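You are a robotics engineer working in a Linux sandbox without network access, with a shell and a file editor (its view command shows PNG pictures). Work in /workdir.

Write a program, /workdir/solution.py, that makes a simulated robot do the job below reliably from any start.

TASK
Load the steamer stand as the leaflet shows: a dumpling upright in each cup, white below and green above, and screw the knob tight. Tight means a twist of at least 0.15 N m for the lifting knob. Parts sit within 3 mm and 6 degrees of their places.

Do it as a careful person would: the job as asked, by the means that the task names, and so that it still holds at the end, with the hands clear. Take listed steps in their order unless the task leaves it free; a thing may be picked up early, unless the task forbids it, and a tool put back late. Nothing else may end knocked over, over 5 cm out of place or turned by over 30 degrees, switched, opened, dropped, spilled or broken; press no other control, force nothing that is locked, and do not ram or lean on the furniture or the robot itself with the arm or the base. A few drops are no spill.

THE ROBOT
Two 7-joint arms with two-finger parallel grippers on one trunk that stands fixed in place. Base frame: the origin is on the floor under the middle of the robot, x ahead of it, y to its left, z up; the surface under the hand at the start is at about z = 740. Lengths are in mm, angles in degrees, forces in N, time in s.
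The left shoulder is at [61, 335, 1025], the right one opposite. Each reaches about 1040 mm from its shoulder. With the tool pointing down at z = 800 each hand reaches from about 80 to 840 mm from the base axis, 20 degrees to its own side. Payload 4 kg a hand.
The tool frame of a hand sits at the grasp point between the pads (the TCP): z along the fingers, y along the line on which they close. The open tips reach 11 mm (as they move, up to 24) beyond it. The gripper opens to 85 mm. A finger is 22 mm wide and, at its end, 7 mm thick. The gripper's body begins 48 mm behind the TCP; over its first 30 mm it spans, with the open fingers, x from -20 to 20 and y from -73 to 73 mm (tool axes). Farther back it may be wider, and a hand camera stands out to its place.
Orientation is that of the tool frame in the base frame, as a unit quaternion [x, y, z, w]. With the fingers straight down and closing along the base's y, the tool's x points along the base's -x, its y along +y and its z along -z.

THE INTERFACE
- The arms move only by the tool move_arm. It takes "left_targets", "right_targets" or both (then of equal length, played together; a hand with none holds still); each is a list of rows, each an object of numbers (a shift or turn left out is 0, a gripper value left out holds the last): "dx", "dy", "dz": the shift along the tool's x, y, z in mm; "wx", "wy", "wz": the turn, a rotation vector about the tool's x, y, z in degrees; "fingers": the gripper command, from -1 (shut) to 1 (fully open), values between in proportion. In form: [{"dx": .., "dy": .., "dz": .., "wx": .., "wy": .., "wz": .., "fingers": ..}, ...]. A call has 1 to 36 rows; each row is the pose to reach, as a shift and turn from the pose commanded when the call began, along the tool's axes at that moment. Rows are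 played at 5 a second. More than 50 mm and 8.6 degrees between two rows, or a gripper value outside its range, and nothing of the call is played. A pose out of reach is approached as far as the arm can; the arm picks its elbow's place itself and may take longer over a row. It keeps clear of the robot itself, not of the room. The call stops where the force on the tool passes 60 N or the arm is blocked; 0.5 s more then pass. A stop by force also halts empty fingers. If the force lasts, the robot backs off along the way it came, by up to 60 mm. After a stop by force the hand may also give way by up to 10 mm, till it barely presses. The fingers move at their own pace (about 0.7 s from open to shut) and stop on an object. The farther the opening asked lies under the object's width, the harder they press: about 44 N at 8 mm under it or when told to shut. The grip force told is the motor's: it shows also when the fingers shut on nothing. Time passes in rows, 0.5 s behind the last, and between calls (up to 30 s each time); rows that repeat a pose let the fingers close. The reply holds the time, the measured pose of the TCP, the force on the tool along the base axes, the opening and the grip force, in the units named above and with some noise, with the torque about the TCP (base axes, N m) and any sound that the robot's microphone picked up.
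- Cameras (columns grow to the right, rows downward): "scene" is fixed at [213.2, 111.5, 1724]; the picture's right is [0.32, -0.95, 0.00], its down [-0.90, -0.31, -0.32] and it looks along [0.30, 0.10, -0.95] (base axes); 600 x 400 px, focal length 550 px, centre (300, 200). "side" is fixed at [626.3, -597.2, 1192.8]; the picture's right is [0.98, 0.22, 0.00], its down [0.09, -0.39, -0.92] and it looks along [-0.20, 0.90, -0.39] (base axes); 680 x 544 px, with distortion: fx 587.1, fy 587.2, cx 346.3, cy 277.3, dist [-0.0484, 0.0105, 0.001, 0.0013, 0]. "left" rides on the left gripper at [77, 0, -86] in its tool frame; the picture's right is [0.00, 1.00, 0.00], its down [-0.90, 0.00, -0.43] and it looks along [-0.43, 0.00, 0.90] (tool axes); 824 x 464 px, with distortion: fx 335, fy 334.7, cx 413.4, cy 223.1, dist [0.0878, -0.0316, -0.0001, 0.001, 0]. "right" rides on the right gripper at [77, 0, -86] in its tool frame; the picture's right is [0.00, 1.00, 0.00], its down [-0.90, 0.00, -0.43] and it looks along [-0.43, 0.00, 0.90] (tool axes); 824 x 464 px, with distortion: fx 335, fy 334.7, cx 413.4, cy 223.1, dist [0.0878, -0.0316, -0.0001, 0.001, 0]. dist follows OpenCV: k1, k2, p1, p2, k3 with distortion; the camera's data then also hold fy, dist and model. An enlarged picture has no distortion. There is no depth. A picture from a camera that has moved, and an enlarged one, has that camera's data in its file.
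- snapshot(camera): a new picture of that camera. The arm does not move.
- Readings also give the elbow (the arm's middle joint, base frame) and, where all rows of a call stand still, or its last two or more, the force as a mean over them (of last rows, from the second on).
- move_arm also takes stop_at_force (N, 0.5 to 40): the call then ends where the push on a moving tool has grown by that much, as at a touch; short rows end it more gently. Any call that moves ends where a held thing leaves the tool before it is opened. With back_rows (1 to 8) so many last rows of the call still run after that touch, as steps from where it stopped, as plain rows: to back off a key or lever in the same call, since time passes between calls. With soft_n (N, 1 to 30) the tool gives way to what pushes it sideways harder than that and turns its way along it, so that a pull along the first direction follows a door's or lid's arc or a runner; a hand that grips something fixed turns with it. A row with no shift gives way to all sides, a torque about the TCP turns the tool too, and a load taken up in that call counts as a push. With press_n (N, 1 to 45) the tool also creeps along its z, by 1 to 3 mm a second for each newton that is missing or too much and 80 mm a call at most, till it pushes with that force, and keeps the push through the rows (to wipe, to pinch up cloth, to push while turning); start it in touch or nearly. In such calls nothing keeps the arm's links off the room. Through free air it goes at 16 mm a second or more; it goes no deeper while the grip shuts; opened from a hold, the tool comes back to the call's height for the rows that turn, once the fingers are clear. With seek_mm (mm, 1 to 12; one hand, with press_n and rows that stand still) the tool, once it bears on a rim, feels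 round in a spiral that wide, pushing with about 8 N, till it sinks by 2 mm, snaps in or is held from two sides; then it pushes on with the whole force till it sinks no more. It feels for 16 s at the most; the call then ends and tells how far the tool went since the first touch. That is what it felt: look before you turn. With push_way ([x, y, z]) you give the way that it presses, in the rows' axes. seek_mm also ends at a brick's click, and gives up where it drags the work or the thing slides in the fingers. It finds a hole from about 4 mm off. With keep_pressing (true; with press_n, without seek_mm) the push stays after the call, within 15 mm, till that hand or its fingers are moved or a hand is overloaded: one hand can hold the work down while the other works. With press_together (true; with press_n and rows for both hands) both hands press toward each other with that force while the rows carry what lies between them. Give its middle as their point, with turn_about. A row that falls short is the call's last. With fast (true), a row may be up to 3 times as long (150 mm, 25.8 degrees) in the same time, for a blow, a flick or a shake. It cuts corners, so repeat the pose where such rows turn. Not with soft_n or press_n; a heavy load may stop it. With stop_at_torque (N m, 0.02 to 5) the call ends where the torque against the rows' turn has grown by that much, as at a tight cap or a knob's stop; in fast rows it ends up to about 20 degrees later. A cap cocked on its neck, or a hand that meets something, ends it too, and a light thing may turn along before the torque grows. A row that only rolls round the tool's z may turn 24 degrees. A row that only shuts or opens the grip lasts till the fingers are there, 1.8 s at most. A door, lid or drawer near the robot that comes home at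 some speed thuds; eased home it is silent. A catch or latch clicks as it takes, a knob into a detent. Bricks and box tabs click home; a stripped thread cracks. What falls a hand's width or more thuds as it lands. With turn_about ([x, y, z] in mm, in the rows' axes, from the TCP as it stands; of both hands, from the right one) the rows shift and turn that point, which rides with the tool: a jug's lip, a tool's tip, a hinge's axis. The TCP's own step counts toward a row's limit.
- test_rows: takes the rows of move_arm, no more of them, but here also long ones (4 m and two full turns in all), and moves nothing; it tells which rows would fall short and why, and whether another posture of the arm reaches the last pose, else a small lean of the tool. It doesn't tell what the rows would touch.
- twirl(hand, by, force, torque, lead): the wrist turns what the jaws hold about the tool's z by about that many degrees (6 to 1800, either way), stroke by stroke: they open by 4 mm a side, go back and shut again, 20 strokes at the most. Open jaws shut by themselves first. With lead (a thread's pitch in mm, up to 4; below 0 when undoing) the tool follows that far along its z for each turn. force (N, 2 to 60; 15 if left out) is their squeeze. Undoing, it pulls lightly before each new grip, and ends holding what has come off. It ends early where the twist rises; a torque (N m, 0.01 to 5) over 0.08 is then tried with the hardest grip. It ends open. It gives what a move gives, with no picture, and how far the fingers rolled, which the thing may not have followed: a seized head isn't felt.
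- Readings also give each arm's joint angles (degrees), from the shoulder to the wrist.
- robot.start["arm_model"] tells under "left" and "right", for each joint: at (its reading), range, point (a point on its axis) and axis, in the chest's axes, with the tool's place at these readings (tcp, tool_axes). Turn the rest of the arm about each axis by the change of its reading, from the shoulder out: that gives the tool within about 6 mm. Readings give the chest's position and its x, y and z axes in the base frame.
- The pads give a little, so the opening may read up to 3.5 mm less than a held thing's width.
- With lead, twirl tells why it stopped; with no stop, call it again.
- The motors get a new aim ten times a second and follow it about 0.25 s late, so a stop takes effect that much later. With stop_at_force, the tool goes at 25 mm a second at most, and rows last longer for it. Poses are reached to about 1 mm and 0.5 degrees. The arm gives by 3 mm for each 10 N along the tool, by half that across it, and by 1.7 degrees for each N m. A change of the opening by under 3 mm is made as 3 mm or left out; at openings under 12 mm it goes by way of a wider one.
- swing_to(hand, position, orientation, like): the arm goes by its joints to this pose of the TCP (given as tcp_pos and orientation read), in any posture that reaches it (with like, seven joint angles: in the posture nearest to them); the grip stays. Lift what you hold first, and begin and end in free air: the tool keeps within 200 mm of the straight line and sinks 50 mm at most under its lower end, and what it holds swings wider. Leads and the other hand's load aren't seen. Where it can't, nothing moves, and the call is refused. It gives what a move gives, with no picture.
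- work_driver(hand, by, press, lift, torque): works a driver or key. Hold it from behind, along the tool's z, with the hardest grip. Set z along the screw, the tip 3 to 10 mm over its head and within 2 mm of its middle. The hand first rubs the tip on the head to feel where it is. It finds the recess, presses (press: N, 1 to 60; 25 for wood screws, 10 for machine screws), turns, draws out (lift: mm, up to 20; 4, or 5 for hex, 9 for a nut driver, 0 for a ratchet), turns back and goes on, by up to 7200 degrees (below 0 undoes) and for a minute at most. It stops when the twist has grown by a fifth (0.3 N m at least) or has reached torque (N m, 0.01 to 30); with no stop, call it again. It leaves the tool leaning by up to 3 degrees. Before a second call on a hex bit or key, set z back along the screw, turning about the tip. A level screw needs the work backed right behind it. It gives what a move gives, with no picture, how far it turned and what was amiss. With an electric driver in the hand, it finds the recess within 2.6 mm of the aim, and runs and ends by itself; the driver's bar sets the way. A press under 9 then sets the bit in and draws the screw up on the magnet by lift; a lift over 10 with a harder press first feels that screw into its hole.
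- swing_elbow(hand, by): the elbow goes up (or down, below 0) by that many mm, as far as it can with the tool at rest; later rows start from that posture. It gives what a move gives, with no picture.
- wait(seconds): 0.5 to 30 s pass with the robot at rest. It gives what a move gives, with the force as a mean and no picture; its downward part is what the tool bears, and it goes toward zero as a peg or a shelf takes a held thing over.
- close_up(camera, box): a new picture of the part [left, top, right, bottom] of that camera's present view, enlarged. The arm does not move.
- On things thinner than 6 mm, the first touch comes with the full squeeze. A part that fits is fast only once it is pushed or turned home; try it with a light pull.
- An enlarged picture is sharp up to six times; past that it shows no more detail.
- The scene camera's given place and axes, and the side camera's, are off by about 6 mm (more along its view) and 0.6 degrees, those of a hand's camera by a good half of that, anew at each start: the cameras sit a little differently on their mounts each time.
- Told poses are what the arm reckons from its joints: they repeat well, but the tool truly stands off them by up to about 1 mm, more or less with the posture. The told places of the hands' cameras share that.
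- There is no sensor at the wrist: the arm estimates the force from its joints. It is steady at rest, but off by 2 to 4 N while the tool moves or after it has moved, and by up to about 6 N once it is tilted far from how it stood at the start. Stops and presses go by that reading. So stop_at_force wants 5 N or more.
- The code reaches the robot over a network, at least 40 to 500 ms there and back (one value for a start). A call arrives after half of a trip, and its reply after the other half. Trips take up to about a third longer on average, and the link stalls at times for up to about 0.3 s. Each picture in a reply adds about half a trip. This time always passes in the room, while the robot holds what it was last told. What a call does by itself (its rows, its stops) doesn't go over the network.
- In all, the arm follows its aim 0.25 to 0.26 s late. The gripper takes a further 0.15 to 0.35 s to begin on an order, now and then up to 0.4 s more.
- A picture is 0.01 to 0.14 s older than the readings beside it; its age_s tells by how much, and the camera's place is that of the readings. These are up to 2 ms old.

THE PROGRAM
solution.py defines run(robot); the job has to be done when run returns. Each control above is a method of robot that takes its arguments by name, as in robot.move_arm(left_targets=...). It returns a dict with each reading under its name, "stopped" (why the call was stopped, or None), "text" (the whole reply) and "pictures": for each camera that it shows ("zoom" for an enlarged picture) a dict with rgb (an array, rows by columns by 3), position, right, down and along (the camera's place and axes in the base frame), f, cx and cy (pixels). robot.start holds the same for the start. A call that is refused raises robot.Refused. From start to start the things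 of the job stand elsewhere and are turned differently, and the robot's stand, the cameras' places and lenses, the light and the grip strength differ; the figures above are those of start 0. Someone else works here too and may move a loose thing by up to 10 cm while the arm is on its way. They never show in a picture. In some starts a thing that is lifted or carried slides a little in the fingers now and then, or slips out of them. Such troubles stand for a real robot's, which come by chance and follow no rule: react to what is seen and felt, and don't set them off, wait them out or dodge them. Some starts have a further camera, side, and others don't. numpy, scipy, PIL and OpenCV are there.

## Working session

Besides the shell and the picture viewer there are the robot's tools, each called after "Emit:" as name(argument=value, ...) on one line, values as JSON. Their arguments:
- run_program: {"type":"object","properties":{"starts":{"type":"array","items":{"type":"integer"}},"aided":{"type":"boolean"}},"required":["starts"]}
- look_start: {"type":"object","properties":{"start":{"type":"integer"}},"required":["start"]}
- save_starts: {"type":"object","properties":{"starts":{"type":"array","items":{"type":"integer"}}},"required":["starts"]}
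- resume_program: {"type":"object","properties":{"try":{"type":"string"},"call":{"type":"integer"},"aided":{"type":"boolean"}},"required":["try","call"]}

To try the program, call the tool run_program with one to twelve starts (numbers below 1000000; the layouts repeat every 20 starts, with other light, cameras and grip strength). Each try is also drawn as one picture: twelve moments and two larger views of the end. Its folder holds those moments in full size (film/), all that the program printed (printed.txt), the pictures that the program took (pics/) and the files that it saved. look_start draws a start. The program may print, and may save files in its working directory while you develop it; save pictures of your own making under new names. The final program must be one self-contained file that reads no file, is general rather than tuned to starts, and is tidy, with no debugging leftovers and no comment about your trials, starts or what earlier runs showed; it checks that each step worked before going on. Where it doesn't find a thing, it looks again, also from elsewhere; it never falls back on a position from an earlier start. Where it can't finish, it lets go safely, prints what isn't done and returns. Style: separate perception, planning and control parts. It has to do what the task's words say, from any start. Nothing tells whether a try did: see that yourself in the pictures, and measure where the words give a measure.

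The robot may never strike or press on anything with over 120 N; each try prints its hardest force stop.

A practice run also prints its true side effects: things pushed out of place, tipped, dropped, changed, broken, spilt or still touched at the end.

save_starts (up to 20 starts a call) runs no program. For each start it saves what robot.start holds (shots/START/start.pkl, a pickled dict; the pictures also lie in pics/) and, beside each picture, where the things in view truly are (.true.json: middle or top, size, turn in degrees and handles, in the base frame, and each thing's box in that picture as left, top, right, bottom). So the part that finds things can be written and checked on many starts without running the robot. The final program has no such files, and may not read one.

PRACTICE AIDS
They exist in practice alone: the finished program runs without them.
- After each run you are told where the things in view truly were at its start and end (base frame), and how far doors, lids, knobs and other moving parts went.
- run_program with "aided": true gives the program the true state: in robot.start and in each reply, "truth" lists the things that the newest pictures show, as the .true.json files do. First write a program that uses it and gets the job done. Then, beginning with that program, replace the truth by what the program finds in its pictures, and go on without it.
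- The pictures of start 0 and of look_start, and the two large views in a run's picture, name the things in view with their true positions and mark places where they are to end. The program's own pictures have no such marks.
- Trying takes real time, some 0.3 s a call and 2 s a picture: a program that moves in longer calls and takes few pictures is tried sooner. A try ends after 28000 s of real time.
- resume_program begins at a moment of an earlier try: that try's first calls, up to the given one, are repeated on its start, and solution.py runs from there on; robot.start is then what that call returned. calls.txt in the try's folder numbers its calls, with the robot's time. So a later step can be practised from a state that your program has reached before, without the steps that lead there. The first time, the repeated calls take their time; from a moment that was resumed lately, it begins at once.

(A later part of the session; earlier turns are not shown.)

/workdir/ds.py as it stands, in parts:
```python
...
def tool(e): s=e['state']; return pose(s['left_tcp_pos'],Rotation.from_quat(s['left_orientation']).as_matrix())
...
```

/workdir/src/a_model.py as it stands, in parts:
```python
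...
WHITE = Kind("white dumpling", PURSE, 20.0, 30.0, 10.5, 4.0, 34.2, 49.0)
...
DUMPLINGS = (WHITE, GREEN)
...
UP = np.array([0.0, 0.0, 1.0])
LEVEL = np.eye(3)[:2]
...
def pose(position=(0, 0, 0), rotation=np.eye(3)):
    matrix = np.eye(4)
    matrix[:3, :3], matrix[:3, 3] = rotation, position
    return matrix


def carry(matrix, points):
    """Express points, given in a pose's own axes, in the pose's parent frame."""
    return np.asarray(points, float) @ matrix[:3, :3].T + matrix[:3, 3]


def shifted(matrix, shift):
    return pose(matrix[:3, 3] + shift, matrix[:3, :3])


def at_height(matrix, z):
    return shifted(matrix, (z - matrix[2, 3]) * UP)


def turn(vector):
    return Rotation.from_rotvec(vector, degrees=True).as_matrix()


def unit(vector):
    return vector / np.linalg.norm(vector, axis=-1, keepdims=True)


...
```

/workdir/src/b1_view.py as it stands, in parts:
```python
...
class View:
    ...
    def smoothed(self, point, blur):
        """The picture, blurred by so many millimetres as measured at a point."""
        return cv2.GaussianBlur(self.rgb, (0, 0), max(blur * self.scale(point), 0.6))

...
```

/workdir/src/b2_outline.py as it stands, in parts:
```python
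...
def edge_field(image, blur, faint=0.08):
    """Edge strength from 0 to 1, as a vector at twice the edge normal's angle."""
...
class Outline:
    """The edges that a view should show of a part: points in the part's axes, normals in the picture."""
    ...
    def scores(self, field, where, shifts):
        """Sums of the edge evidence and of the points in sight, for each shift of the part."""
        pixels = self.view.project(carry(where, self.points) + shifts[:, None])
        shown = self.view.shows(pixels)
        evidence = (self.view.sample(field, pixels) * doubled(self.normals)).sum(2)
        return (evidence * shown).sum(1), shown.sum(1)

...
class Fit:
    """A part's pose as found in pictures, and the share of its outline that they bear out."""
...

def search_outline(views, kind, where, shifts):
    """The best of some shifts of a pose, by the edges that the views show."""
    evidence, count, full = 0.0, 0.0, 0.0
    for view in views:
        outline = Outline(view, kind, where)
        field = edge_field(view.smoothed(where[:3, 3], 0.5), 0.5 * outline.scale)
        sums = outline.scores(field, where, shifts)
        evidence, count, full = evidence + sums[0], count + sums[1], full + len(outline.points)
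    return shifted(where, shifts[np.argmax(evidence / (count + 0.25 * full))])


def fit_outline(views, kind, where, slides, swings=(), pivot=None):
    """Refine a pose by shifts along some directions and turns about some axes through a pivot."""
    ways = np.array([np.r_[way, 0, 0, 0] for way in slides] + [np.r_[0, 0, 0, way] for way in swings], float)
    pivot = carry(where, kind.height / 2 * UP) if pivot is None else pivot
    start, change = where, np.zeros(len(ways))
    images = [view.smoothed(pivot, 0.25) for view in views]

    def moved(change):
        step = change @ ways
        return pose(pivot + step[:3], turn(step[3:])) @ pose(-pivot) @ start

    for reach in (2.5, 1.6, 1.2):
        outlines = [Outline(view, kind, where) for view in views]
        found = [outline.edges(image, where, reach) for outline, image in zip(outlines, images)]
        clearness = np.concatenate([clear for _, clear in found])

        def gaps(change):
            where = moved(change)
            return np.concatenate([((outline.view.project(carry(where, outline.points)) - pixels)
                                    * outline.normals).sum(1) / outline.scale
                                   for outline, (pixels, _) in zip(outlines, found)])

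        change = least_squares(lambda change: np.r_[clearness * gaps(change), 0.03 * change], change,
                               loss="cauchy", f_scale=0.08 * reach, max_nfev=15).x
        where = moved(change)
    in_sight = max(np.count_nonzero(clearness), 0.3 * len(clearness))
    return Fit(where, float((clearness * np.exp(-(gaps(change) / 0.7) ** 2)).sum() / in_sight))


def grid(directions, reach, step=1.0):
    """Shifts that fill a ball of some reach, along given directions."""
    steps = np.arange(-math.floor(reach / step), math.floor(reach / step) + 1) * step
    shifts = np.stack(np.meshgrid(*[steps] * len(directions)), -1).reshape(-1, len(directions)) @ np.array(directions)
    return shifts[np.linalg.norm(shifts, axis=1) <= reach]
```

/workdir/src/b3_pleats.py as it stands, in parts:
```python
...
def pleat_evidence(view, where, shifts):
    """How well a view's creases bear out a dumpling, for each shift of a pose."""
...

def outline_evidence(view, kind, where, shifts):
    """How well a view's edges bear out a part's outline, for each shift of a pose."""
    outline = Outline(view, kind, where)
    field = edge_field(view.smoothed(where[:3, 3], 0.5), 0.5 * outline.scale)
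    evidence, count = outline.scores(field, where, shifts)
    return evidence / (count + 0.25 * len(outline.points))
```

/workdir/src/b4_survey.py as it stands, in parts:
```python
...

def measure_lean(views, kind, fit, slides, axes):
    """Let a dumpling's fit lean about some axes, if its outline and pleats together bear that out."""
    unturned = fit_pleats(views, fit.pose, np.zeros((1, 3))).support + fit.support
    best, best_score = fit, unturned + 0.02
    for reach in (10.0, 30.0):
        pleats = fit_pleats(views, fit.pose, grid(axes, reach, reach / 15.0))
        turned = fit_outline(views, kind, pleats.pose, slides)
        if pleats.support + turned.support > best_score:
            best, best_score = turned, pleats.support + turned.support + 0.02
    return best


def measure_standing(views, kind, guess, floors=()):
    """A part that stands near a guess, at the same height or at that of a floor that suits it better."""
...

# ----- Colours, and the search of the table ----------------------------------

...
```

```bash
cd /workdir && cat src/e_job.py src/x_dev.py
```

```text
class Hand:
    """The working hand: moves that keep to the plan and watch over the load."""

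    def __init__(self, arm, eye, plan):
        self.arm, self.eye, self.plan, self.load = arm, eye, plan, None

    @property
    def body(self):
        """Points on the hand and its load, in the tool frame."""
        hand = hand_points(round(self.arm.width))
        return hand if self.load is None else np.vstack([hand, self.load.points])

    @property
    def load_pose(self):
        return self.arm.pose @ self.load.held

    def _see_through(self, motion):
        """Make a motion, going on after a false alarm about the load."""
        for _ in range(4):
            stopped = motion()
            if not stopped:
                return
            if self.load is None or "held thing" not in stopped:
                break
            self.check_load()
        raise Mishap(stopped)

    def move(self, target, step=10.0):
        self._see_through(lambda: self.arm.move(target, step))

    def feel(self, target, step, force):
        """Creep towards a pose till something is touched; tell how far off it the tool has stayed."""
        stopped = self.arm.move(target, step, stop_at_force=force)
        if stopped and self.load is not None and "held thing" in stopped:
            self.check_load()
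        return float(np.linalg.norm(self.arm.pose[:3, 3] - target[:3, 3]))

    def lower(self, target):
        """Go down to a pose that should be free, without pressing on anything that is in the way."""
        left = math.inf
        for _ in range(5):
            before, left = left, self.feel(target, 5.0, 7.0)
            if left < 1.5:
                return
            if left > before - 1.5:
                break
        raise Mishap("something is in the hand's way")

    def rise(self):
        target = self.plan.raised(self.arm.pose, self.body)
        if target[2, 3] > self.arm.pose[2, 3] + 2.0:
            self.move(target)

    def go(self, goal):
        """Go up, and across to a pose or to the lowest one over it at which the hand may travel."""
        self.rise()
        goal = self.plan.raised(goal, self.body)
        distance, angle = difference(self.arm.pose, goal)
        if distance > 20.0 or angle > 5.0:
            for station in self.plan.route(self.arm.joints, goal, self.body):
                self._see_through(lambda: self.arm.swing(*station))
        elif distance > 1.0 or angle > 0.5:
            self.move(goal)
        distance, angle = difference(self.arm.pose, goal)
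        if distance > 5.0 or angle > 3.0:
            raise Mishap("the arm did not get there")

    def look_from(self, tool):
        self.go(tool)
        return self.eye.look()

    def grips(self, kind):
        """Whether the fingers feel something of about a kind's width."""
        return self.arm.squeeze > 0.5 and self.arm.width > 0.5 * kind.width

    def close_on(self, part):
        """Grip a part; soft ones by stages, so that the fingers do not dent them."""
        kind, held = part.kind, np.linalg.inv(self.arm.pose) @ part.pose
        for opening in (kind.width + 6.8, kind.width + 3.4, kind.width) if kind in DUMPLINGS else (0.0,):
            self.arm.grip(opening)
        if not self.grips(kind):
            self.arm.grip(kind.opening)
            raise Mishap(f"the fingers missed the {kind.name}")
        if kind is not PLATE:
            held[1, 3] -= carry(held, kind.pinch_height * UP)[1]
        self.load = Load(part, held)

    def check_load(self):
        """Measure how the load sits in the fingers, if it is still there."""
        kind, tool, guess, found = self.load.part.kind, self.arm.pose, self.load_pose, None
        if kind is PLATE and self.grips(kind):
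            found = find_plate(self.eye.look(), guess, 30.0)
        elif kind in DUMPLINGS or self.grips(kind):
            view = self.eye.look_closely(carry(guess, kind.height / 2 * UP))
            fit = measure_held(view, kind, tool, self.arm.width, guess)
            found = fit.pose if fit.support > 0.45 else None
        if found is None and self.grips(kind):
            raise Mishap(f"the {kind.name} sits askew in the fingers")
        if found is None:
            self.load = None
            raise Mishap(f"the {kind.name} slipped out of the fingers")
        distance, angle = difference(guess, found, axis_only=True)
        if kind not in DUMPLINGS or distance > 1.5 or angle > 3.5:
            self.load.held = np.linalg.inv(tool) @ found

    def release(self):
        """Let go of the load, which is then expected where the fingers held it."""
        part = self.load.part
        part.pose, self.load = self.load_pose, None
        self.arm.grip(part.kind.opening - 3.0 * (part.kind in DUMPLINGS))


# =============================================================================
# The job
# =============================================================================


class Job:
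    """The leaflet's steps, each looked over before the next begins."""

    ATTEMPTS = 6
    CALIBRATION_VIEWS = ((45, 0, 150), (45, 25, 130), (-45, -10, 150), (-45, 25, 190), (-130, 25, 130), (-130, 0, 150))
    SEARCH_VIEWS = ((0, 10, 200), (90, 10, 200), (-90, 10, 200), (45, 0, 260))
    TIGHTENING_TORQUE = 0.25

    def __init__(self, robot):
        self.arm, self.idle_arm = Arm(robot, "left"), Arm(robot, "right")
        self.eye = Eye(robot, self.arm)
        self.palette = Palette(self.eye.first)
        self.world = World(Room([self.eye.first], self.palette))
        self.plan = Planner(self.world, self.arm.linkage)
        self.hand = Hand(self.arm, self.eye, self.plan)
        self.tight = False

    @property
    def remaining(self):
        return STEPS[len(self.world.fitted):]

    def run(self):
        self.park_idle_arm()
        self.insist(self.survey)
        while self.remaining:
            self.insist(self.fit_next)
        self.insist(self.tighten)

    def insist(self, step):
        """Try a step till it works, for so many attempts."""
        for attempt in range(self.ATTEMPTS):
            try:
                return step(attempt)
            except Mishap as mishap:
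                print(f"Trouble: {mishap}.")
        raise Mishap("the step would not work")

    def park_idle_arm(self):
        """Swing the other hand out to its own side, where it is in the way of nothing."""
        tool, shoulder = self.idle_arm.pose, self.idle_arm.linkage.shoulder
        swing = -15.0 - bearing(tool[:3, 3] - shoulder)
        parked = tool_pose(shoulder + 430.0 * heading(-15.0) + 50.0 * UP, tool_angles(tool)[0] + swing)
        if swing < -10.0:
            self.idle_arm.swing(parked, self.idle_arm.linkage.posture(parked))

    # ----- Finding things -----

    def scan(self, attempt):
        self.hand.rise()
        self.arm.grip(FULL_OPENING)
        return [self.hand.look_from(tool) for tool in self.plan.scan(attempt)]

    def survey(self, attempt):
        """Look the table over, calibrate the camera on a plate, and find all the parts."""
        world, views = self.world, self.scan(attempt)
        plates = take_stock(views, self.palette, Room(views, self.palette), world.table, [PLATE] * 2)
        if not plates:
            raise Mishap("no plate is to be seen")
        self.calibrate(min(plates, key=lambda plate: plate.pose[1, 3]).pose)
        for view in views:
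            view.mount_error = self.eye.mount_error
        world.room = Room(views, self.palette)
        parts = take_stock(views, self.palette, world.room, world.table, (STAND, *STEPS))
        world.stand = next((part for part in parts if part.kind is STAND), None)
        if world.stand is None:
            raise Mishap("the stand is not to be seen")
        world.loose = [part for part in parts if part is not world.stand]
        world.room.explain(parts)

    def calibrate(self, plate):
        sightings = []
        for tool in self.plan.viewpoints(plate[:3, 3], self.hand.body, self.CALIBRATION_VIEWS):
            view = self.hand.look_from(tool)
            found = find_plate(view, plate, 25.0)
            if found is not None:
                sightings.append((view, *vent_sightings(view, found)))
        if len(sightings) < 4:
            raise Mishap("the plate to calibrate on is not to be seen")
        error, plate, misfit = calibrate(sightings, plate)
        if np.percentile(np.abs(misfit), 90) > 0.6:
            raise Mishap("the views of the plate do not agree")
        self.eye.mount_error, self.world.table = error, plate[2, 3]

    def restock(self, attempt):
        """Look the table over anew for the parts that are still to be fitted."""
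        world, views = self.world, self.scan(attempt)
        self.check_stand(best_views(views, world.stand.middle)[0])
        world.loose = take_stock(views, self.palette, world.room, world.table, self.remaining,
                                 [world.stand, *world.fitted])

    def check_stand(self, view):
        """Follow the stand by its top plate or its disc; if it is not where it was, look for it."""
        world = self.world
        mark = world.top_plate or world.stand
        found = self.sight(mark, view)
        for tool in self.plan.viewpoints(mark.middle, self.hand.body, self.SEARCH_VIEWS) if found is None else ():
            view = self.hand.look_from(tool)
            if mark.kind is PLATE:
                found = find_plate(view, mark.pose, 130.0)
            else:
                fits = find_standing([view], self.palette, world.room, STAND, [world.table])
                found = next((fit.pose for fit in fits if fit.support > 0.5), None)
            if found is not None:
                break
        if found is None:
            raise Mishap("the stand is not to be seen")
        found = pose((*found[:2, 3], mark.pose[2, 3]), turn(bearing(found[:3, 0]) * UP))
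        world.move_stand(found @ np.linalg.inv(pose(mark.pose[:3, 3], turn(bearing(mark.pose[:3, 0]) * UP))))

    def sight(self, part, view=None, floors=()):
        """A part's pose in a view or in a new picture, if it is about where it is expected."""
        if part.kind is PLATE:
            return find_plate(view or self.eye.look(), part.pose, 25.0)
        fit = measure_standing([view or self.eye.look_closely(part.middle)], part.kind, part.pose, floors)
        return fit.pose if fit.support > 0.45 else None

    def locate(self, part):
        """Bring a loose part's pose up to date, and tell how the part has moved."""
        found = self.sight(part, floors=[self.world.table, self.world.table + BOARD_HEIGHT])
        if found is None:
            self.world.loose.remove(part)
            raise Mishap(f"the {part.kind.name} is not where it was")
        old, part.pose = Part(part.kind, part.pose), found
        return found @ np.linalg.inv(old.pose) if part.kind is PLATE else pose(part.middle - old.middle)

    # ----- The steps -----

    def fit_next(self, attempt):
        kind, world = self.remaining[0], self.world
        if self.hand.load is None:
            if attempt or not any(part.kind is kind for part in world.loose):
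                self.restock(attempt)
            self.take(self.choose(kind))
        part = self.hand.load.part
        if kind in DUMPLINGS:
            self.set_in_cup()
        else:
            self.thread()
        if kind is not KNOB:
            self.hand.release()
            self.inspect(part)
        world.loose.remove(part)
        world.fitted.append(part)
        print(f"The {kind.name} is in place.")

    def choose(self, kind):
        """The left plate goes first; of other parts, the one nearest to the stand."""
        parts = [part for part in self.world.loose if part.kind is kind]
        if not parts:
            raise Mishap(f"no {kind.name} is to be seen")
        return min(parts, key=lambda part: -part.pose[1, 3] if kind is PLATE else apart(part.pose, self.world.stand.pose))

    def take(self, part):
        self.hand.rise()
        self.arm.grip(part.kind.opening)
        for _ in range(3):
            tool = self.plan.grasp(part, self.world.place_for(part.kind))
            self.hand.go(tool)
            planned, tool = tool, self.locate(part) @ tool
            if difference(planned, tool)[0] < 5.0:
                break
        self.hand.go(tool)
        self.hand.lower(tool)
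        if part.kind is not PLATE:
            tool = self.locate(part) @ tool
            if difference(self.arm.pose, tool)[0] > 1.2:
                self.hand.lower(tool)
        self.hand.close_on(part)
        self.hand.rise()
        self.hand.check_load()

    def bring_over(self):
        """Bring the load over its place, both freshly measured; give the pose that the load is to have there."""
        hand, kind = self.hand, self.hand.load.part.kind
        for _ in range(3):
            goal = self.plan.setting(hand.load, self.world.place_for(kind))
            tool = self.plan.raised(goal @ np.linalg.inv(hand.load.held), hand.body)
            self.check_stand(hand.look_from(self.plan.peek(tool, hand.body) if kind is PLATE else tool))
            place = self.world.place_for(kind)
            if np.linalg.norm(place - goal[:3, 3]) > 6.0:
                continue
            if kind is PLATE:
                goal = min(self.plan.plate_goals(place), key=lambda other: difference(other, goal)[1])
                hand.go(goal @ np.linalg.inv(hand.load.held))
            hand.check_load()
            if kind is not PLATE:
                goal = pose(place, levelling(hand.load_pose[:3, 2]) @ hand.load_pose[:3, :3])
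            if difference(hand.load_pose, goal)[1] < 6.0:
                return goal
        raise Mishap(f"the {kind.name} does not keep still over its place")

    def set_in_cup(self):
        hand, goal = self.hand, self.bring_over()
        tool = goal @ np.linalg.inv(hand.load.held)
        fingertips = carry(tool, hand_points(hand.load.part.kind.width))[:, 2].min()
        tool = shifted(tool, max(0.7, self.world.top_plate.pose[2, 3] + FLOOR_HEIGHT + 1.0 - fingertips) * UP)
        hand.go(tool)
        hand.lower(tool)

    def thread(self):
        """Lower the load over the post, as far as its seat or as the hand can follow."""
        hand, goal = self.hand, self.bring_over()
        kind, tip = hand.load.part.kind, self.world.post_top
        seated = goal @ np.linalg.inv(hand.load.held)
        end = self.plan.lowest_on_post(shifted(seated, -1.5 * UP), kind)
        hand.go(seated)
        hand.lower(shifted(seated, (tip + 5.0 - goal[2, 3]) * UP))
        for force in (6.0, 6.0, 9.0):
            left = hand.feel(end, 3.0, force)
            if abs(hand.load_pose[2, 3] - tip) < 3.5:
                self.arm.seek(8.0, 4.0)
                end = at_height(self.arm.pose, end[2, 3])
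            elif left < (12.0 if kind is KNOB else 4.0):
                break
        if hand.load_pose[2, 3] > tip - 3.5:
            raise Mishap(f"the {kind.name} does not go over the post")

    def inspect(self, part):
        """See that a part that was let go sits in its place."""
        self.hand.rise()
        view = self.eye.look()
        self.check_stand(view) if part.kind is not PLATE else None
        place = self.world.place_for(part.kind)
        part.pose = at_height(part.pose, place[2])
        found = self.sight(part, view if part.kind is PLATE else None)
        if found is None:
            self.world.loose.remove(part)
            raise Mishap(f"the {part.kind.name} is not in its place")
        part.pose = found
        off = np.linalg.norm(found[:3, 3] - place)
        askew = min(difference(goal, found)[1] for goal in self.plan.plate_goals(place)) if part.kind is PLATE else tilt(found)
        print(f"   off {off:.1f} askew {askew:.1f}")

    def tighten(self, attempt):
        for _ in range(5):
            stopped = self.arm.twirl(1080, self.TIGHTENING_TORQUE)
            print("   twirl", stopped, self.arm.pose[:3, 3], self.arm.reply.get("fingers rolled"))
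            if stopped and "torque" in stopped:
                self.tight = True
                break
        knob = self.hand.load.part
        self.hand.release()
        self.hand.rise()
        view = self.eye.look_closely(knob.middle)
        fit = measure_standing([view], KNOB, knob.pose)
        print("   knob", fit.support, fit_outline([view], KNOB, fit.pose, np.eye(3)).pose[:3, 3])
        self.check_stand(self.eye.look())
        print("   yaw", bearing(self.world.top_plate.pose[:3, 0]))


def run(robot):
    job = Job(robot)
    try:
        job.run()
    except Mishap as mishap:
        print(f"Not done: {mishap}.")


# ---- development wrapper ----
import pickle, sys, traceback
LOG = []
_NAMES={'steamer stand':STAND,'steamer plate':PLATE,'short sleeve':SHORT_SLEEVE,'long sleeve':LONG_SLEEVE,'lifting knob':KNOB,'white potato dumpling':WHITE,'green potato dumpling':GREEN}
class Spy:
    def __init__(s, robot): s.r=robot; s.start=robot.start; s.Refused=robot.Refused; s.state=robot.start; s.truth=robot.start.get('truth',[]); s.n=0; s.seen=[]
    def __getattr__(s, name):
        def call(**k):
            rep=getattr(s.r,name)(**k); s.n+=1
            if name in('snapshot','close_up'):
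                p=dict(list(rep['pictures'].values())[0]); p['rgb']=cv2.imencode('.png',p['rgb'])[1]
                f=sys._getframe(2); tags=[]
                while f and len(tags)<4: tags.append(f.f_code.co_name); f=f.f_back
                s.truth=rep.get('truth',[])
                LOG.append(dict(tag='<'.join(tags),call=s.n,kind=(JOB.remaining or [KNOB])[0].name,err=JOB.eye.mount_error,pic=p,truth=s.truth,state={a:b for a,b in s.state.items() if a not in('pictures','truth','text','arm_model')}))
            else:
                s.state=rep
                if rep['stopped'] or rep.get('heard'): print(f"   #{s.n} t={rep['time_s']} {name} stop: {str(rep['stopped'])[:70]} | {rep.get('heard')} | tcp {rep['left_tcp_pos']} w {rep['left_width']} f {rep['left_grasp_force']} F {rep['left_contact_force']}")
            return rep
        return call
def _truth(kind,p):
    c=[t for t in SPY.truth if _NAMES.get(t['name']) is kind]
    if not c or p is None: return None
    m=carry(p,UP*(53 if kind is STAND else kind.height/2)); t=min(c,key=lambda t:np.linalg.norm(t['centre']-m))
    return f"err {np.round(m-t['centre'],1)} tilt {tilt(p):.1f}/{t['tilt']}"
def _wrap(name,after):
    f=globals()[name]
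    def g(*a,**k):
        r=f(*a,**k); after(r,*a,**k); return r
    globals()[name]=g
_who=lambda: sys._getframe(3).f_code.co_name+'<'+sys._getframe(4).f_code.co_name
_wrap('measure_standing',lambda r,v,kind,*a,**k: print(f"     #{SPY.n} standing {kind.name} {_who()} s={r.support:.2f} {_truth(kind,r.pose)}"))
_wrap('measure_held',lambda r,v,kind,T,w,g: print(f"     #{SPY.n} held {kind.name} s={r.support:.2f} w={w} f={JOB.arm.squeeze} slid {np.round((r.pose-g)[:3,3]@T[:3,:3],1)} {difference(g,r.pose,True)[1]:.1f} {_truth(kind,r.pose)}"))
_wrap('find_plate',lambda r,v,g,reach: print(f"     #{SPY.n} plate {_who()} {None if r is None else np.round(difference(g,r),1)} {_truth(PLATE,r)}"))
_wrap('take_stock',lambda r,*a,**k: print(f"     #{SPY.n} stock",[(p.kind.name[:5],*np.round(p.pose[:3,3]).astype(int).tolist()) for p in r]))
_wrap('calibrate',lambda r,S,p: print(f"     calib {len(S)} {np.round(r[0][:3,3],1)} table {r[1][2,3]:.1f} res {np.percentile(np.abs(r[2]),90):.2f}"))
_init=Job.__init__
def _init2(s,robot):
    global JOB; JOB=s; _init(s,robot)
Job.__init__=_init2
_run=run
def run(robot):
    global SPY; SPY=Spy(robot)
    try: _run(SPY)
    except Exception: traceback.print_exc(file=sys.stdout)
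    finally: pickle.dump(LOG,open('log.pkl','wb'))
    print('END',SPY.n,SPY.state['time_s']); print('.'*2500)
```

```bash
cd /workdir && cat ds.py t22.py lib_dev.py mont.py; ls runs; ls runs/016_start0 runs/016_start0/film | head -60
```

```text
import pickle, cv2, numpy as np, glob
def log(run):
    L=pickle.load(open(glob.glob(f'/workdir/runs/{run}*/log.pkl')[0],'rb'))
    return L
def pic(e):
    p=dict(e['pic']); p['rgb']=cv2.imdecode(p['rgb'],1); return p
def bgr(e): return pic(e)['rgb'][...,::-1].copy()
import os
exec(open('/workdir/src/a_model.py').read())
for f in sorted(glob.glob('/workdir/src/b*.py')): exec(compile(open(f).read(),f,'exec'))
RUNS=['011_start4']+[f'012_start{s}' for s in (0,1,2,3,5,6,7,8)]
NAMES={'steamer stand':STAND,'steamer plate':PLATE,'short sleeve':SHORT_SLEEVE,'long sleeve':LONG_SLEEVE,'lifting knob':KNOB,'white potato dumpling':WHITE,'green potato dumpling':GREEN}
def tool(e): s=e['state']; return pose(s['left_tcp_pos'],Rotation.from_quat(s['left_orientation']).as_matrix())
def view(e,err=np.eye(4)): return View(pic(e),tool(e),e['state']['left_width'],err)
def tpose(t):
    k=NAMES[t['name']]; z=t['foot_top_z'][0] if t['tilt']==0 else t['centre'][2]-k.height/2
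    p=pose([*t['centre'][:2],z],turn(UP*t['yaw'])); return p
def things(e,kind): return [(tpose(t),t) for t in e['truth'] if NAMES.get(t['name']) is kind]
def vec(p): return np.round(np.r_[p[:3,3],Rotation.from_matrix(p[:3,:3]).as_rotvec(degrees=True)],2)
np.set_printoptions(suppress=True,linewidth=200)
def mount(r,L=None):
    f=f'/workdir/cache/{r}.npy'
    if os.path.exists(f): return np.load(f)
    L=L or log(r); E=[e for e in L if e['tag']=='calib']
    tp=min(things(E[0],PLATE),key=lambda p:p[0][1,3])[0]
    S=[(v,*vent_sightings(v,find_plate(v,tp,20))) for v in map(view,E)]
    err=calibrate(S,tp)[0]; os.makedirs('/workdir/cache',exist_ok=True); np.save(f,err); return err
KINDS={k.name:k for k in NAMES.values()}
def draw(v,kind,where,im=None,col=(0,0,255)):
    im=np.ascontiguousarray(v.rgb[...,::-1]).astype(np.uint8) if im is None else im
    o=Outline(v,kind,where)
    for p in v.project(carry(where,o.points)): cv2.circle(im,tuple(int(round(c*16)) for c in p),14,col,-1,cv2.LINE_AA,4)
    return im
def crop(v,im,where,kind,half=35):
    c=v.project(carry(where,kind.height/2*UP)); h=half*v.scale(where[:3,3])
    M=np.array([[h/160,0,c[0]-h],[0,h/160,c[1]-h]]); return cv2.warpAffine(im,M,(320,320),flags=cv2.WARP_INVERSE_MAP|cv2.INTER_LINEAR)
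XY=np.eye(3)[:2]; XYZ=np.eye(3)
def nview(e): return View(pic(e),tool(e),e['state']['left_width'],e['err'])
def bycall(L,n): return [e for e in L if e['call']==n][0]
from ds import *
import collections
rng=np.random.default_rng(0); R=collections.defaultdict(list)
def both(v,kind,g,S,w=1):
    o=outline_evidence(v,kind,g,S); p=pleat_evidence(v,g,S); return o,p
def rec(key,v,kind,tp,g,S,ax):
    o,p=both(v,kind,g,S); row=[]
    for sc in (o,p,o+p):
        i=np.argmax(sc); row+=list((g[:3,3]+S[i]-tp[:3,3])@ax.T)
    R[key].append(row+[o[i],p[i],(o+p)[i]])
for r in RUNS[2:]+['016_start0','016_start4']:
    L=log(r); new=r.startswith('016'); err=None if new else mount(r,L)
    for i,e in enumerate(L):
        if new:
            name=e['kind']; z=e['pic']['f']>400; tag=e['tag']
            tag='placedz' if 'inspect' in tag and z else 'carried' if 'check_load' in tag else 'hoverzoom' if 'locate' in tag else 'overcup' if 'bring_over' in tag else None
            if r=='016_start0' and e['call']>170: continue
        else: tag,_,name=e['tag'].partition(' ')
        if 'dump' not in name or tag not in('hoverzoom','placed','placedz','carried','lifted','overcup'): continue
        kind=KINDS[name]; T=tool(e); v=view(e,e['err'] if new else err); x,y,z=T[:3,:3].T
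        if tag=='overcup':
            P=max(things(e,PLATE),key=lambda p:p[0][2,3])[0]; c=min(carry(P,CUPS),key=lambda c:np.linalg.norm(c[:2]-T[:2,3]))
            if any(np.linalg.norm(p[0][:3,3]-c)<10 for p in things(e,kind)): continue
            rec((name,'empty'),v,kind,pose(c),pose(c),grid(XY,8,.5),XY); continue
        if tag.startswith('placed'): tp=min(things(e,kind),key=lambda p:apart(p[0],T))[0]
        else: tp=min(things(e,kind),key=lambda p:np.linalg.norm(p[0][:3,3]-T[:3,3]))[0]
        if tag in('carried','lifted'):
            if e['state']['left_grasp_force']<.8: continue
            g=pose(tp[:3,3],turn(UP*tool_angles(T)[0]))@np.diag([1,(e['state']['left_width']+1.7)/40,1,1])
            h=unit(x*[1,1,0]); rec((name,'held x'),v,kind,tp,g,grid([h],8,.5),np.array([h,UP]))
            rec((name,'held xz'),v,kind,tp,g,grid([h,UP],8,.5),np.array([h,UP]))
        else: rec((name,tag),v,kind,tp,shifted(tp,np.r_[rng.uniform(-3,3,2),0]),grid(XY,8,.5),np.array([unit(x*[1,1,0])[:3],y]))
for k,a in sorted(R.items()):
    a=np.array(a); print(k,len(a),'\n   mean',np.round(a.mean(0),2),'\n   sd  ',np.round(a.std(0),2),'\n   max ',np.round(np.abs(a).max(0),2),'min',a[:,6:].min(0).round(2))
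import pickle, json, glob, numpy as np
def load(s):
    return pickle.load(open(f'/workdir/shots/{s}/start.pkl','rb'))
def truth(s):
    out={}
    for f in glob.glob(f'/workdir/shots/{s}/pics/*.true.json'):
        for t in json.load(open(f))['things']:
            out[(t['name'],tuple(t['centre']))]=t
    return list(out.values())
import cv2,sys,numpy as np,os
def mont(fs,out,cols=2,w=824,label=True):
    ims=[]
    for f in fs:
        im=cv2.imread(f) if isinstance(f,str) else f
        im=cv2.resize(im,(w,int(im.shape[0]*w/im.shape[1])),interpolation=cv2.INTER_AREA)
        if label and isinstance(f,str): cv2.putText(im,os.path.basename(f)[:-4],(5,20),0,.6,(0,0,255),2)
        ims.append(im)
    rows=[]
    for i in range(0,len(ims),cols):
        r=ims[i:i+cols]; h=max(x.shape[0] for x in r)
        r=[np.pad(x,((0,h-x.shape[0]),(0,0),(0,0))) for x in r]
        r+= [np.zeros((h,w,3),np.uint8)]*(cols-len(r))
        rows.append(np.hstack(r))
    cv2.imwrite(out,np.vstack(rows))
if __name__=='__main__':
    mont(sys.argv[3:],'/workdir/pics/m.png',int(sys.argv[1]),int(sys.argv[2]))
002_start0
003_start0
004_start0
005_start0
006_start0
007_start0
008_start0
009_start4
010_start4
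011_start4
012_start0
012_start1
012_start2
012_start3
012_start5
012_start6
012_start7
012_start8
013_start0
014_start0
015_start3
016_start0
016_start4
runs/016_start0:
calls.txt
film
film.png
log.pkl
pics
printed.txt
solution.py

runs/016_start0/film:
00_0s.png
01_24s.png
02_43s.png
03_79s.png
04_104s.png
05_128s.png
06_156s.png
07_195s.png
08_241s.png
09_309s.png
10_365s.png
11_434s.png
```

View /workdir/runs/016_start0/film.png

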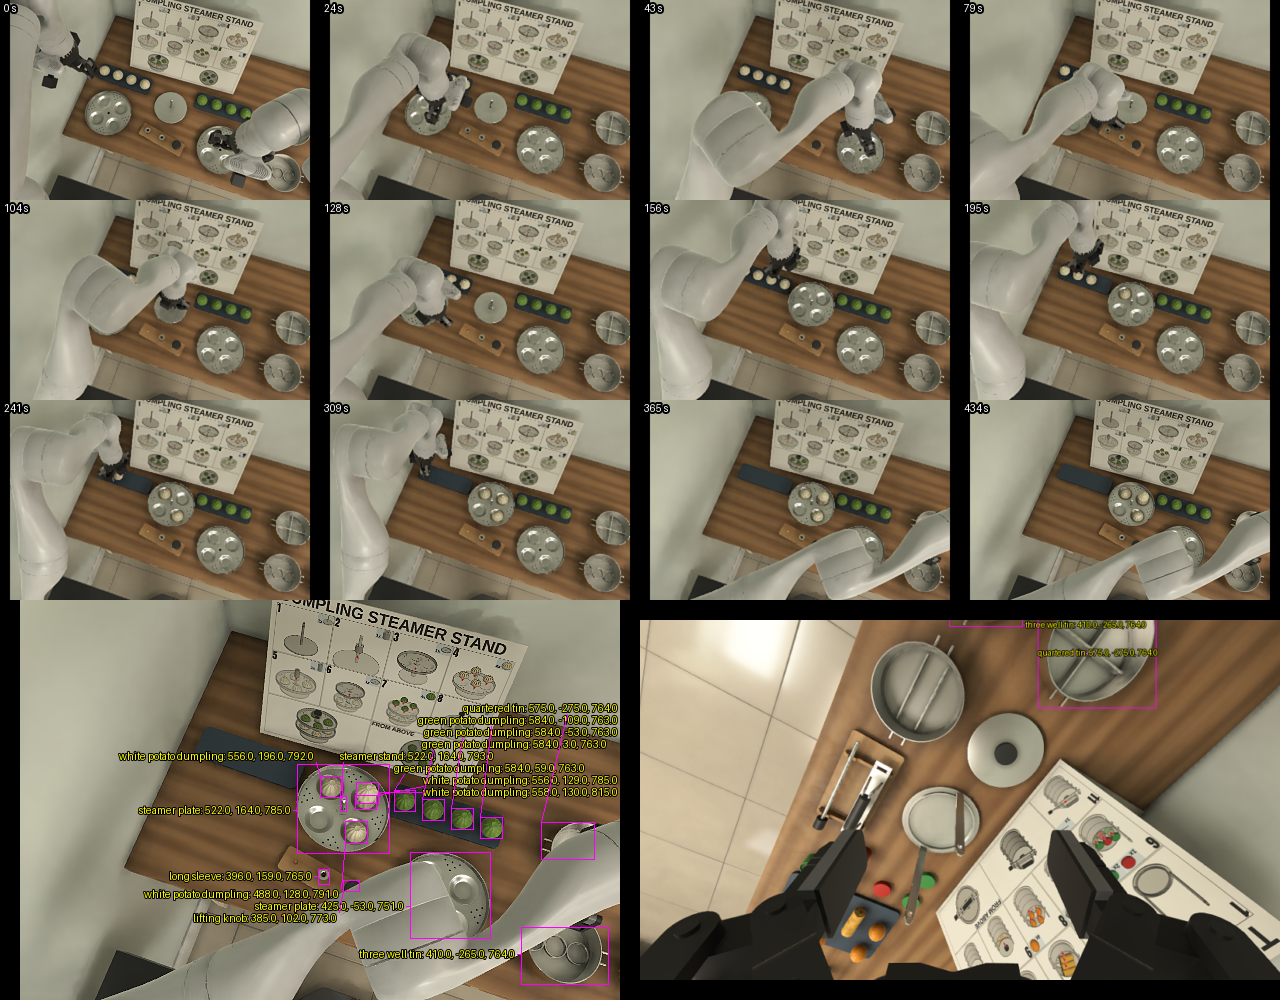

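```bash
cd /workdir && cut -c1-240 runs/016_start4/printed.txt | grep -v '^\.\.\.' | tail -60; tail -20 runs/016_start4/calls.txt | cut -c1-250
```

```text
     #22 plate calibrate<survey [7.5 0.7] err [-2.4  5.  -0.7] tilt 0.6/0
     #24 plate calibrate<survey [6.9 0.7] err [-1.6  5.2 -2.3] tilt 0.3/0
     #26 plate calibrate<survey [10.6  0.9] err [-4.  -1.4 -2.1] tilt 0.3/0
     #28 plate calibrate<survey [10.9  1. ] err [-4.  -2.  -1.1] tilt 0.5/0
     calib 6 [ 3.  -2.4 -2.1] table 740.2 res 0.24
     #28 stock [('plate', 412, 391, 740), ('plate', 401, -90, 740), ('white', 573, 359, 748), ('white', 573, 415, 748), ('white', 573, 303, 748), ('white', 573, 471, 748), ('green', 560, -148, 748), ('green', 569, -93, 748), ('green', 577, 
     #33 standing short sleeve sight<locate s=0.71 err [0.8 0.3 0.7] tilt 0.0/0
     #35 standing short sleeve sight<locate s=0.79 err [ 0.5 -0.   0.7] tilt 0.0/0
     #39 held short sleeve s=0.80 w=19.6 f=26.3 slid [-0.6  0.3  0.8] 0.3 err [-0.3  0.1 -0.3] tilt 0.2/0
     #41 standing stand sight<check_stand s=0.79 err [0.5 0.8 0.2] tilt 0.0/0
     #42 held short sleeve s=0.79 w=19.6 f=26.8 slid [ 0.1 -0.4 -1.2] 0.0 err [0.3 0.4 0.3] tilt 0.2/0
     #48 standing stand sight<check_stand s=0.81 err [0.5 0.7 0.2] tilt 0.0/0
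     #49 standing short sleeve sight<inspect s=0.50 err [ 0.4 -0.1  0.7] tilt 0.5/0
   off 0.3 askew 0.5
The short sleeve is in place.
     #53 plate sight<locate [0.4 0.2] err [ 0.5  0.  -0.3] tilt 0.2/0
     #58 plate check_load<take [2.4 1.3] err [ 0.3 -0.3 -0.1] tilt 1.4/2
     #61 standing stand sight<check_stand s=0.78 err [0.7 1.1 0.2] tilt 0.0/0
     #63 plate check_load<bring_over [0.4 0.3] err [0.4 0.7 0.5] tilt 0.3/1
     #69 plate sight<inspect [0.8 0.3] err [-0.2  0.8  0.6] tilt 0.3/0
   off 0.3 askew 0.3
The plate is in place.
     #73 standing white dumpling sight<locate s=0.88 err [0.5 0.9 0.2] tilt 2.0/0
     #75 standing white dumpling sight<locate s=0.76 err [0.2 0.5 0.2] tilt 0.9/0
     #83 held white dumpling s=0.77 w=35.2 f=1.7 slid [-0.   0.2  0.8] 0.0 err [-0.6  0.5 -0.4] tilt 0.9/0
     #85 plate sight<check_stand [0.4 0.1] err [0.1 0.8 0.3] tilt 0.2/0
     #86 held white dumpling s=0.70 w=35.2 f=2.4 slid [0.8 0.4 0. ] 0.0 err [0.6 0.  1. ] tilt 0.2/1
     #91 plate sight<check_stand [0.2 0.3] err [0.2 0.7 0.5] tilt 0.2/0
     #92 standing white dumpling sight<inspect s=0.61 err [-0.  -0.1  0.3] tilt 0.2/0
   off 0.4 askew 0.2
The white dumpling is in place.
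     #96 standing white dumpling sight<locate s=0.86 err [-0.1  0.9  0.2] tilt 2.8/0
     #98 standing white dumpling sight<locate s=0.74 err [0.2 0.5 0.2] tilt 2.8/0
     #106 held white dumpling s=0.78 w=34.8 f=1.5 slid [ 1.1  0.8 -0.7] 0.0 err [1.2 1.1 1.9] tilt 2.8/0
     #108 plate sight<check_stand [0.5 0.2] err [0.1 1.2 0.6] tilt 0.1/0
     #109 held white dumpling s=0.69 w=34.8 f=2.2 slid [ 0.2 -0.5 -0.1] 0.0 err [0.9 0.8 1.3] tilt 0.2/3
     #114 plate sight<check_stand [0.4 0.2] err [-0.   0.9  0.3] tilt 0.1/0
     #115 standing white dumpling sight<inspect s=0.72 err [ 0.4  0.1 -0.1] tilt 3.1/0
   off 1.2 askew 3.1
The white dumpling is in place.
     #119 standing white dumpling sight<locate s=0.88 err [-0.3  1.   0.2] tilt 1.5/0
     #122 standing white dumpling sight<locate s=0.76 err [-0.5  0.5  0.2] tilt 0.7/0
     #131 held white dumpling s=0.73 w=35.2 f=2.1 slid [0.4 0.5 0.5] 3.3 err [-0.1  0.1 -0.2] tilt 3.7/0
     #133 plate sight<check_stand [0.2 0.2] err [-0.1  0.8  0.6] tilt 0.2/0
     #134 held white dumpling s=0.65 w=35.2 f=2.9 slid [-1.1  0.2  1.2] 0.0 err [-0.8  0.2 -1.2] tilt 0.3/1
     #140 plate sight<check_stand [0.3 0.1] err [-0.3  1.   0.6] tilt 0.3/0
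     #141 standing white dumpling sight<inspect s=0.62 err [0.  0.9 0.1] tilt 0.3/0
   off 0.3 askew 0.3
The white dumpling is in place.
     #146 standing white dumpling sight<locate s=0.84 err [-0.4  1.2  0.2] tilt 0.0/0
     #148 standing white dumpling sight<locate s=0.65 err [-0.9  0.7  0.1] tilt 7.2/0
     #156 held white dumpling s=0.55 w=34.8 f=1.9 slid [ 7.6  1.  -7.3] 10.0 err [ 0.6 -6.7  3.7] tilt 17.1/0
Trouble: the move was refused (it found no way there; nothing moved).
Trouble: the move was refused (it found no way there; nothing moved).
Trouble: the move was refused (it found no way there; nothing moved).
Trouble: the move was refused (it found no way there; nothing moved).
Trouble: the move was refused (it found no way there; nothing moved).
Trouble: the move was refused (it found no way there; nothing moved).
Not done: the step would not work.
END 157 309.1
138 276.2 s wait
139 278.9 s move_arm
140 279.1 s snapshot
141 279.6 s close_up
142 281.6 s move_arm
143 282.9 s wait
144 285.2 s swing_to
145 287.1 s swing_to
146 287.3 s close_up
147 293.4 s move_arm
148 293.6 s close_up
149 295.5 s move_arm
150 296.7 s wait
151 298.4 s move_arm
152 299.6 s wait
153 301.3 s move_arm
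154 302.5 s wait
155 306.0 s move_arm
156 306.2 s close_up
157 309.1 s swing_to
```

```bash
cd /workdir && cp -r src cache/src_016 && python - <<'EOF'
import re
p='src/b4_survey.py'; s=open(p).read()
a=s.index('def measure_lean'); b=s.index('# ----- Colours, and the search')
s=s[:a]+'''def measure_standing(view, kind, guess, floors=()):
    """A part that stands near a guess, at the same height or at that of a floor that suits it better."""
    fit = fit_outline([view], kind, search_outline([view], kind, guess, grid(LEVEL, 8.0)), LEVEL)
    if floors:
        free = fit_outline([view], kind, fit_outline([view], kind, fit.pose, np.eye(3)).pose, np.eye(3)).pose
        floor = min([guess[2, 3], *floors], key=lambda floor: abs(floor - free[2, 3]))
        if abs(floor - guess[2, 3]) > 3.0:
            fit = max(fit, fit_outline([view], kind, at_height(free, floor), LEVEL), key=lambda fit: fit.support)
    return fit


def measure_held(view, kind, tool, opening, guess):
    """A part between the pads, which may have slid along them or swung about the line on which they close."""
    x, y, z = tool[:3, :3].T
    if kind in DUMPLINGS:
        side = unit(np.cross(y, guess[:3, 2]))
        guess = pose(guess[:3, 3], np.column_stack([side, np.cross(guess[:3, 2], side), guess[:3, 2]]))
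        squash = np.diag([1.0, min((opening + 1.7) / (2 * kind.radius), 1.0), 1.0, 1.0])
        fit = search_dumpling(view, guess @ squash, grid([side], 8.0, 0.5))
        return Fit(fit.pose @ np.linalg.inv(squash), fit.support)
    pivot, fits = carry(guess, kind.pinch_height * UP), []
    for swing in (0.0, 8.0, -8.0, 16.0, -16.0, 24.0, -24.0):
        start = pose(pivot, turn(swing * y)) @ pose(-pivot) @ guess
        start = search_outline([view], kind, start, grid([x, z], 9.0))
        fits.append(fit_outline([view], kind, fit_outline([view], kind, start, [x, y, z]).pose, [x, y, z], [y]))
        if fits[-1].support > 0.65:
            break
    return max(fits, key=lambda fit: fit.support)


'''+s[b:]
open(p,'w').write(s)

p='src/b3_pleats.py'; s=open(p).read()
a=s.index('def outline_evidence')
s=s[:a]+'''def search_dumpling(view, where, shifts):
    """The best of some shifts of a dumpling's pose, by its outline and its pleats together."""
    evidence = outline_evidence([view], WHITE, where, shifts) + pleat_evidence(view, where, shifts)
    return Fit(shifted(where, shifts[np.argmax(evidence)]), float(evidence.max()))
'''
open(p,'w').write(s)

p='src/b2_outline.py'; s=open(p).read()
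a=s.index('def search_outline'); b=s.index('def fit_outline')
s=s[:a]+'''def outline_evidence(views, kind, where, shifts):
    """How well the views' edges bear out a part's outline, for each shift of a pose."""
    evidence, count, full = 0.0, 0.0, 0.0
    for view in views:
        outline = Outline(view, kind, where)
        field = edge_field(view.smoothed(where[:3, 3], 0.5), 0.5 * outline.scale)
        sums = outline.scores(field, where, shifts)
        evidence, count, full = evidence + sums[0], count + sums[1], full + len(outline.points)
    return evidence / (count + 0.25 * full)


def search_outline(views, kind, where, shifts):
    """The best of some shifts of a pose, by the edges that the views show."""
    return shifted(where, shifts[np.argmax(outline_evidence(views, kind, where, shifts))])


'''+s[b:]
open(p,'w').write(s)
EOF
grep -n "twirl\|knob" runs/012_start0/printed.txt | cut -c1-400 | tail -12; tail -30 runs/012_start0/printed.txt | cut -c1-600 | grep -v '^\.\.\.' | tail -12
```

```text
   lifted [  0.7   1.2 112.4] tilt 0 (34.0, 0.2) 34.0 0.0 !!
!! LOST lifted [579. 342. 748.] 0
white dumpling grasp 0.9 (np.float64(240.0), 0) [579. 342. 748.]
   lifted [-9.000e-01 -1.000e-01  1.115e+02] tilt 0 (34.0, 0.0) 34.0 0.1 !!
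!! LOST lifted [579. 342. 748.] 0
white dumpling grasp 0.9 (np.float64(240.0), 0) [579. 342. 748.]
   lifted [  0.2   0.3 112. ] tilt 0 (34.0, 0.1) 34.0 0.1 !!
!! LOST lifted [579. 342. 748.] 0
white dumpling grasp 0.9 (np.float64(240.0), 0) [579. 342. 748.]
   lifted [  0.5  -0.2 112.5] tilt 0 (34.0, 0.0) 34.0 0.1 !!
!! LOST lifted [579. 342. 748.] 0
!! FAILED
```

```bash
cd /workdir && cut -c1-220 runs/012_start0/printed.txt | grep -v '^\.\.\.' | head -50; echo; cut -c1-260 runs/012_start1/printed.txt | grep -v '^\.\.\.' | tail -22
```

```text
13 things
short sleeve grasp 0.6 (np.float64(165.0), 0) [408. 216. 748.]
   lifted [-0.7 -0.2  0. ] tilt 0 (19.6, 43.8) 19.6 44.1 
   carried [0.1 0.2 0. ] tilt 0 None 19.6 43.6 
   felt False left 14.7
   placed [0. 0. 0.] -109
plate grasp 0.3 (np.float64(337.5), False) [427. 378. 740.]
   lifted [ 1.4 -0.2  1.5] tilt 1 (4.0, 40.4) 4.0 40.2 
   carried [-0.2 -0.2  0.6] tilt 1 None 4.0 40.4 
   felt False left -2.1
   placed [0. 0. 0.] -90
white dumpling grasp 0.9 (np.float64(240.0), 0) [576. 286. 748.]
   lifted [0.2 0.1 0.1] tilt 0 (34.7, 1.9) 34.7 2.4 
   carried [ 0.1 -0.7  0.1] tilt 0 None 34.7 2.0 
   placed [0. 0. 0.] 0 yaw 135
white dumpling grasp 0.9 (np.float64(240.0), 0) [578. 342. 748.]
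!! STOP lift 179.5 stopped in row 1 (left hand): the held thing left the tool; the commanded pose is now the  34.0 0.0 []
   lifted [  0.7   1.2 112.4] tilt 0 (34.0, 0.2) 34.0 0.0 !!
!! LOST lifted [579. 342. 748.] 0
white dumpling grasp 0.9 (np.float64(240.0), 0) [579. 342. 748.]
   lifted [-9.000e-01 -1.000e-01  1.115e+02] tilt 0 (34.0, 0.0) 34.0 0.1 !!
!! LOST lifted [579. 342. 748.] 0
white dumpling grasp 0.9 (np.float64(240.0), 0) [579. 342. 748.]
   lifted [  0.2   0.3 112. ] tilt 0 (34.0, 0.1) 34.0 0.1 !!
!! LOST lifted [579. 342. 748.] 0
white dumpling grasp 0.9 (np.float64(240.0), 0) [579. 342. 748.]
   lifted [  0.5  -0.2 112.5] tilt 0 (34.0, 0.0) 34.0 0.1 !!
!! LOST lifted [579. 342. 748.] 0
!! FAILED

   carried [-0.6  0.7 -0.2] tilt 0 None 35.3 3.0 
   placed [0. 0. 0.] 0 yaw 135
green dumpling grasp 0.8 (np.float64(120.0), 0) [584. 103. 748.]
   lifted [-0.  -0.9  0.3] tilt 0 (35.3, 3.2) 35.3 2.8 
   carried [ 0.1  0.1 -0.2] tilt 0 None 35.3 3.4 
   placed [0. 0. 0.] 0 yaw 135
green dumpling grasp 0.9 (np.float64(120.0), 0) [584.  47. 748.]
   lifted [ 0.3 -0.5  0.3] tilt 0 (34.7, 2.9) 34.7 2.9 
   carried [-0.2  0.8 -0.4] tilt 0 None 34.7 2.5 
   placed [0. 0. 0.] 0 yaw -135
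green dumpling grasp 0.5 (np.float64(150.0), 0) [584.  -9. 748.]
   lifted [-0.1  0.2  0.1] tilt 0 (35.6, 2.3) 35.6 2.3 
   carried [-0.8  0.1  0.6] tilt 0 None 35.6 2.0 
   placed [0. 1. 0.] 0 yaw -135
knob grasp 0.2 (np.float64(165.0), 0) [366. 194. 748.]
   lifted [-0.3  0.6 -0.3] tilt 1 (31.7, 35.0) 31.7 35.0 
   carried [-0.4  0.3 -0. ] tilt 1 None 31.7 35.5 
   felt True left 7.8
   twirl None [502.2, 265.5, 895.9] 930.0
   twirl None [502.3, 264.9, 894.2] 720.0
   twirl the twist at the wrist rose to the torque asked for [502.9, 265.4, 894.0] 501.0
ALL PLACED
```

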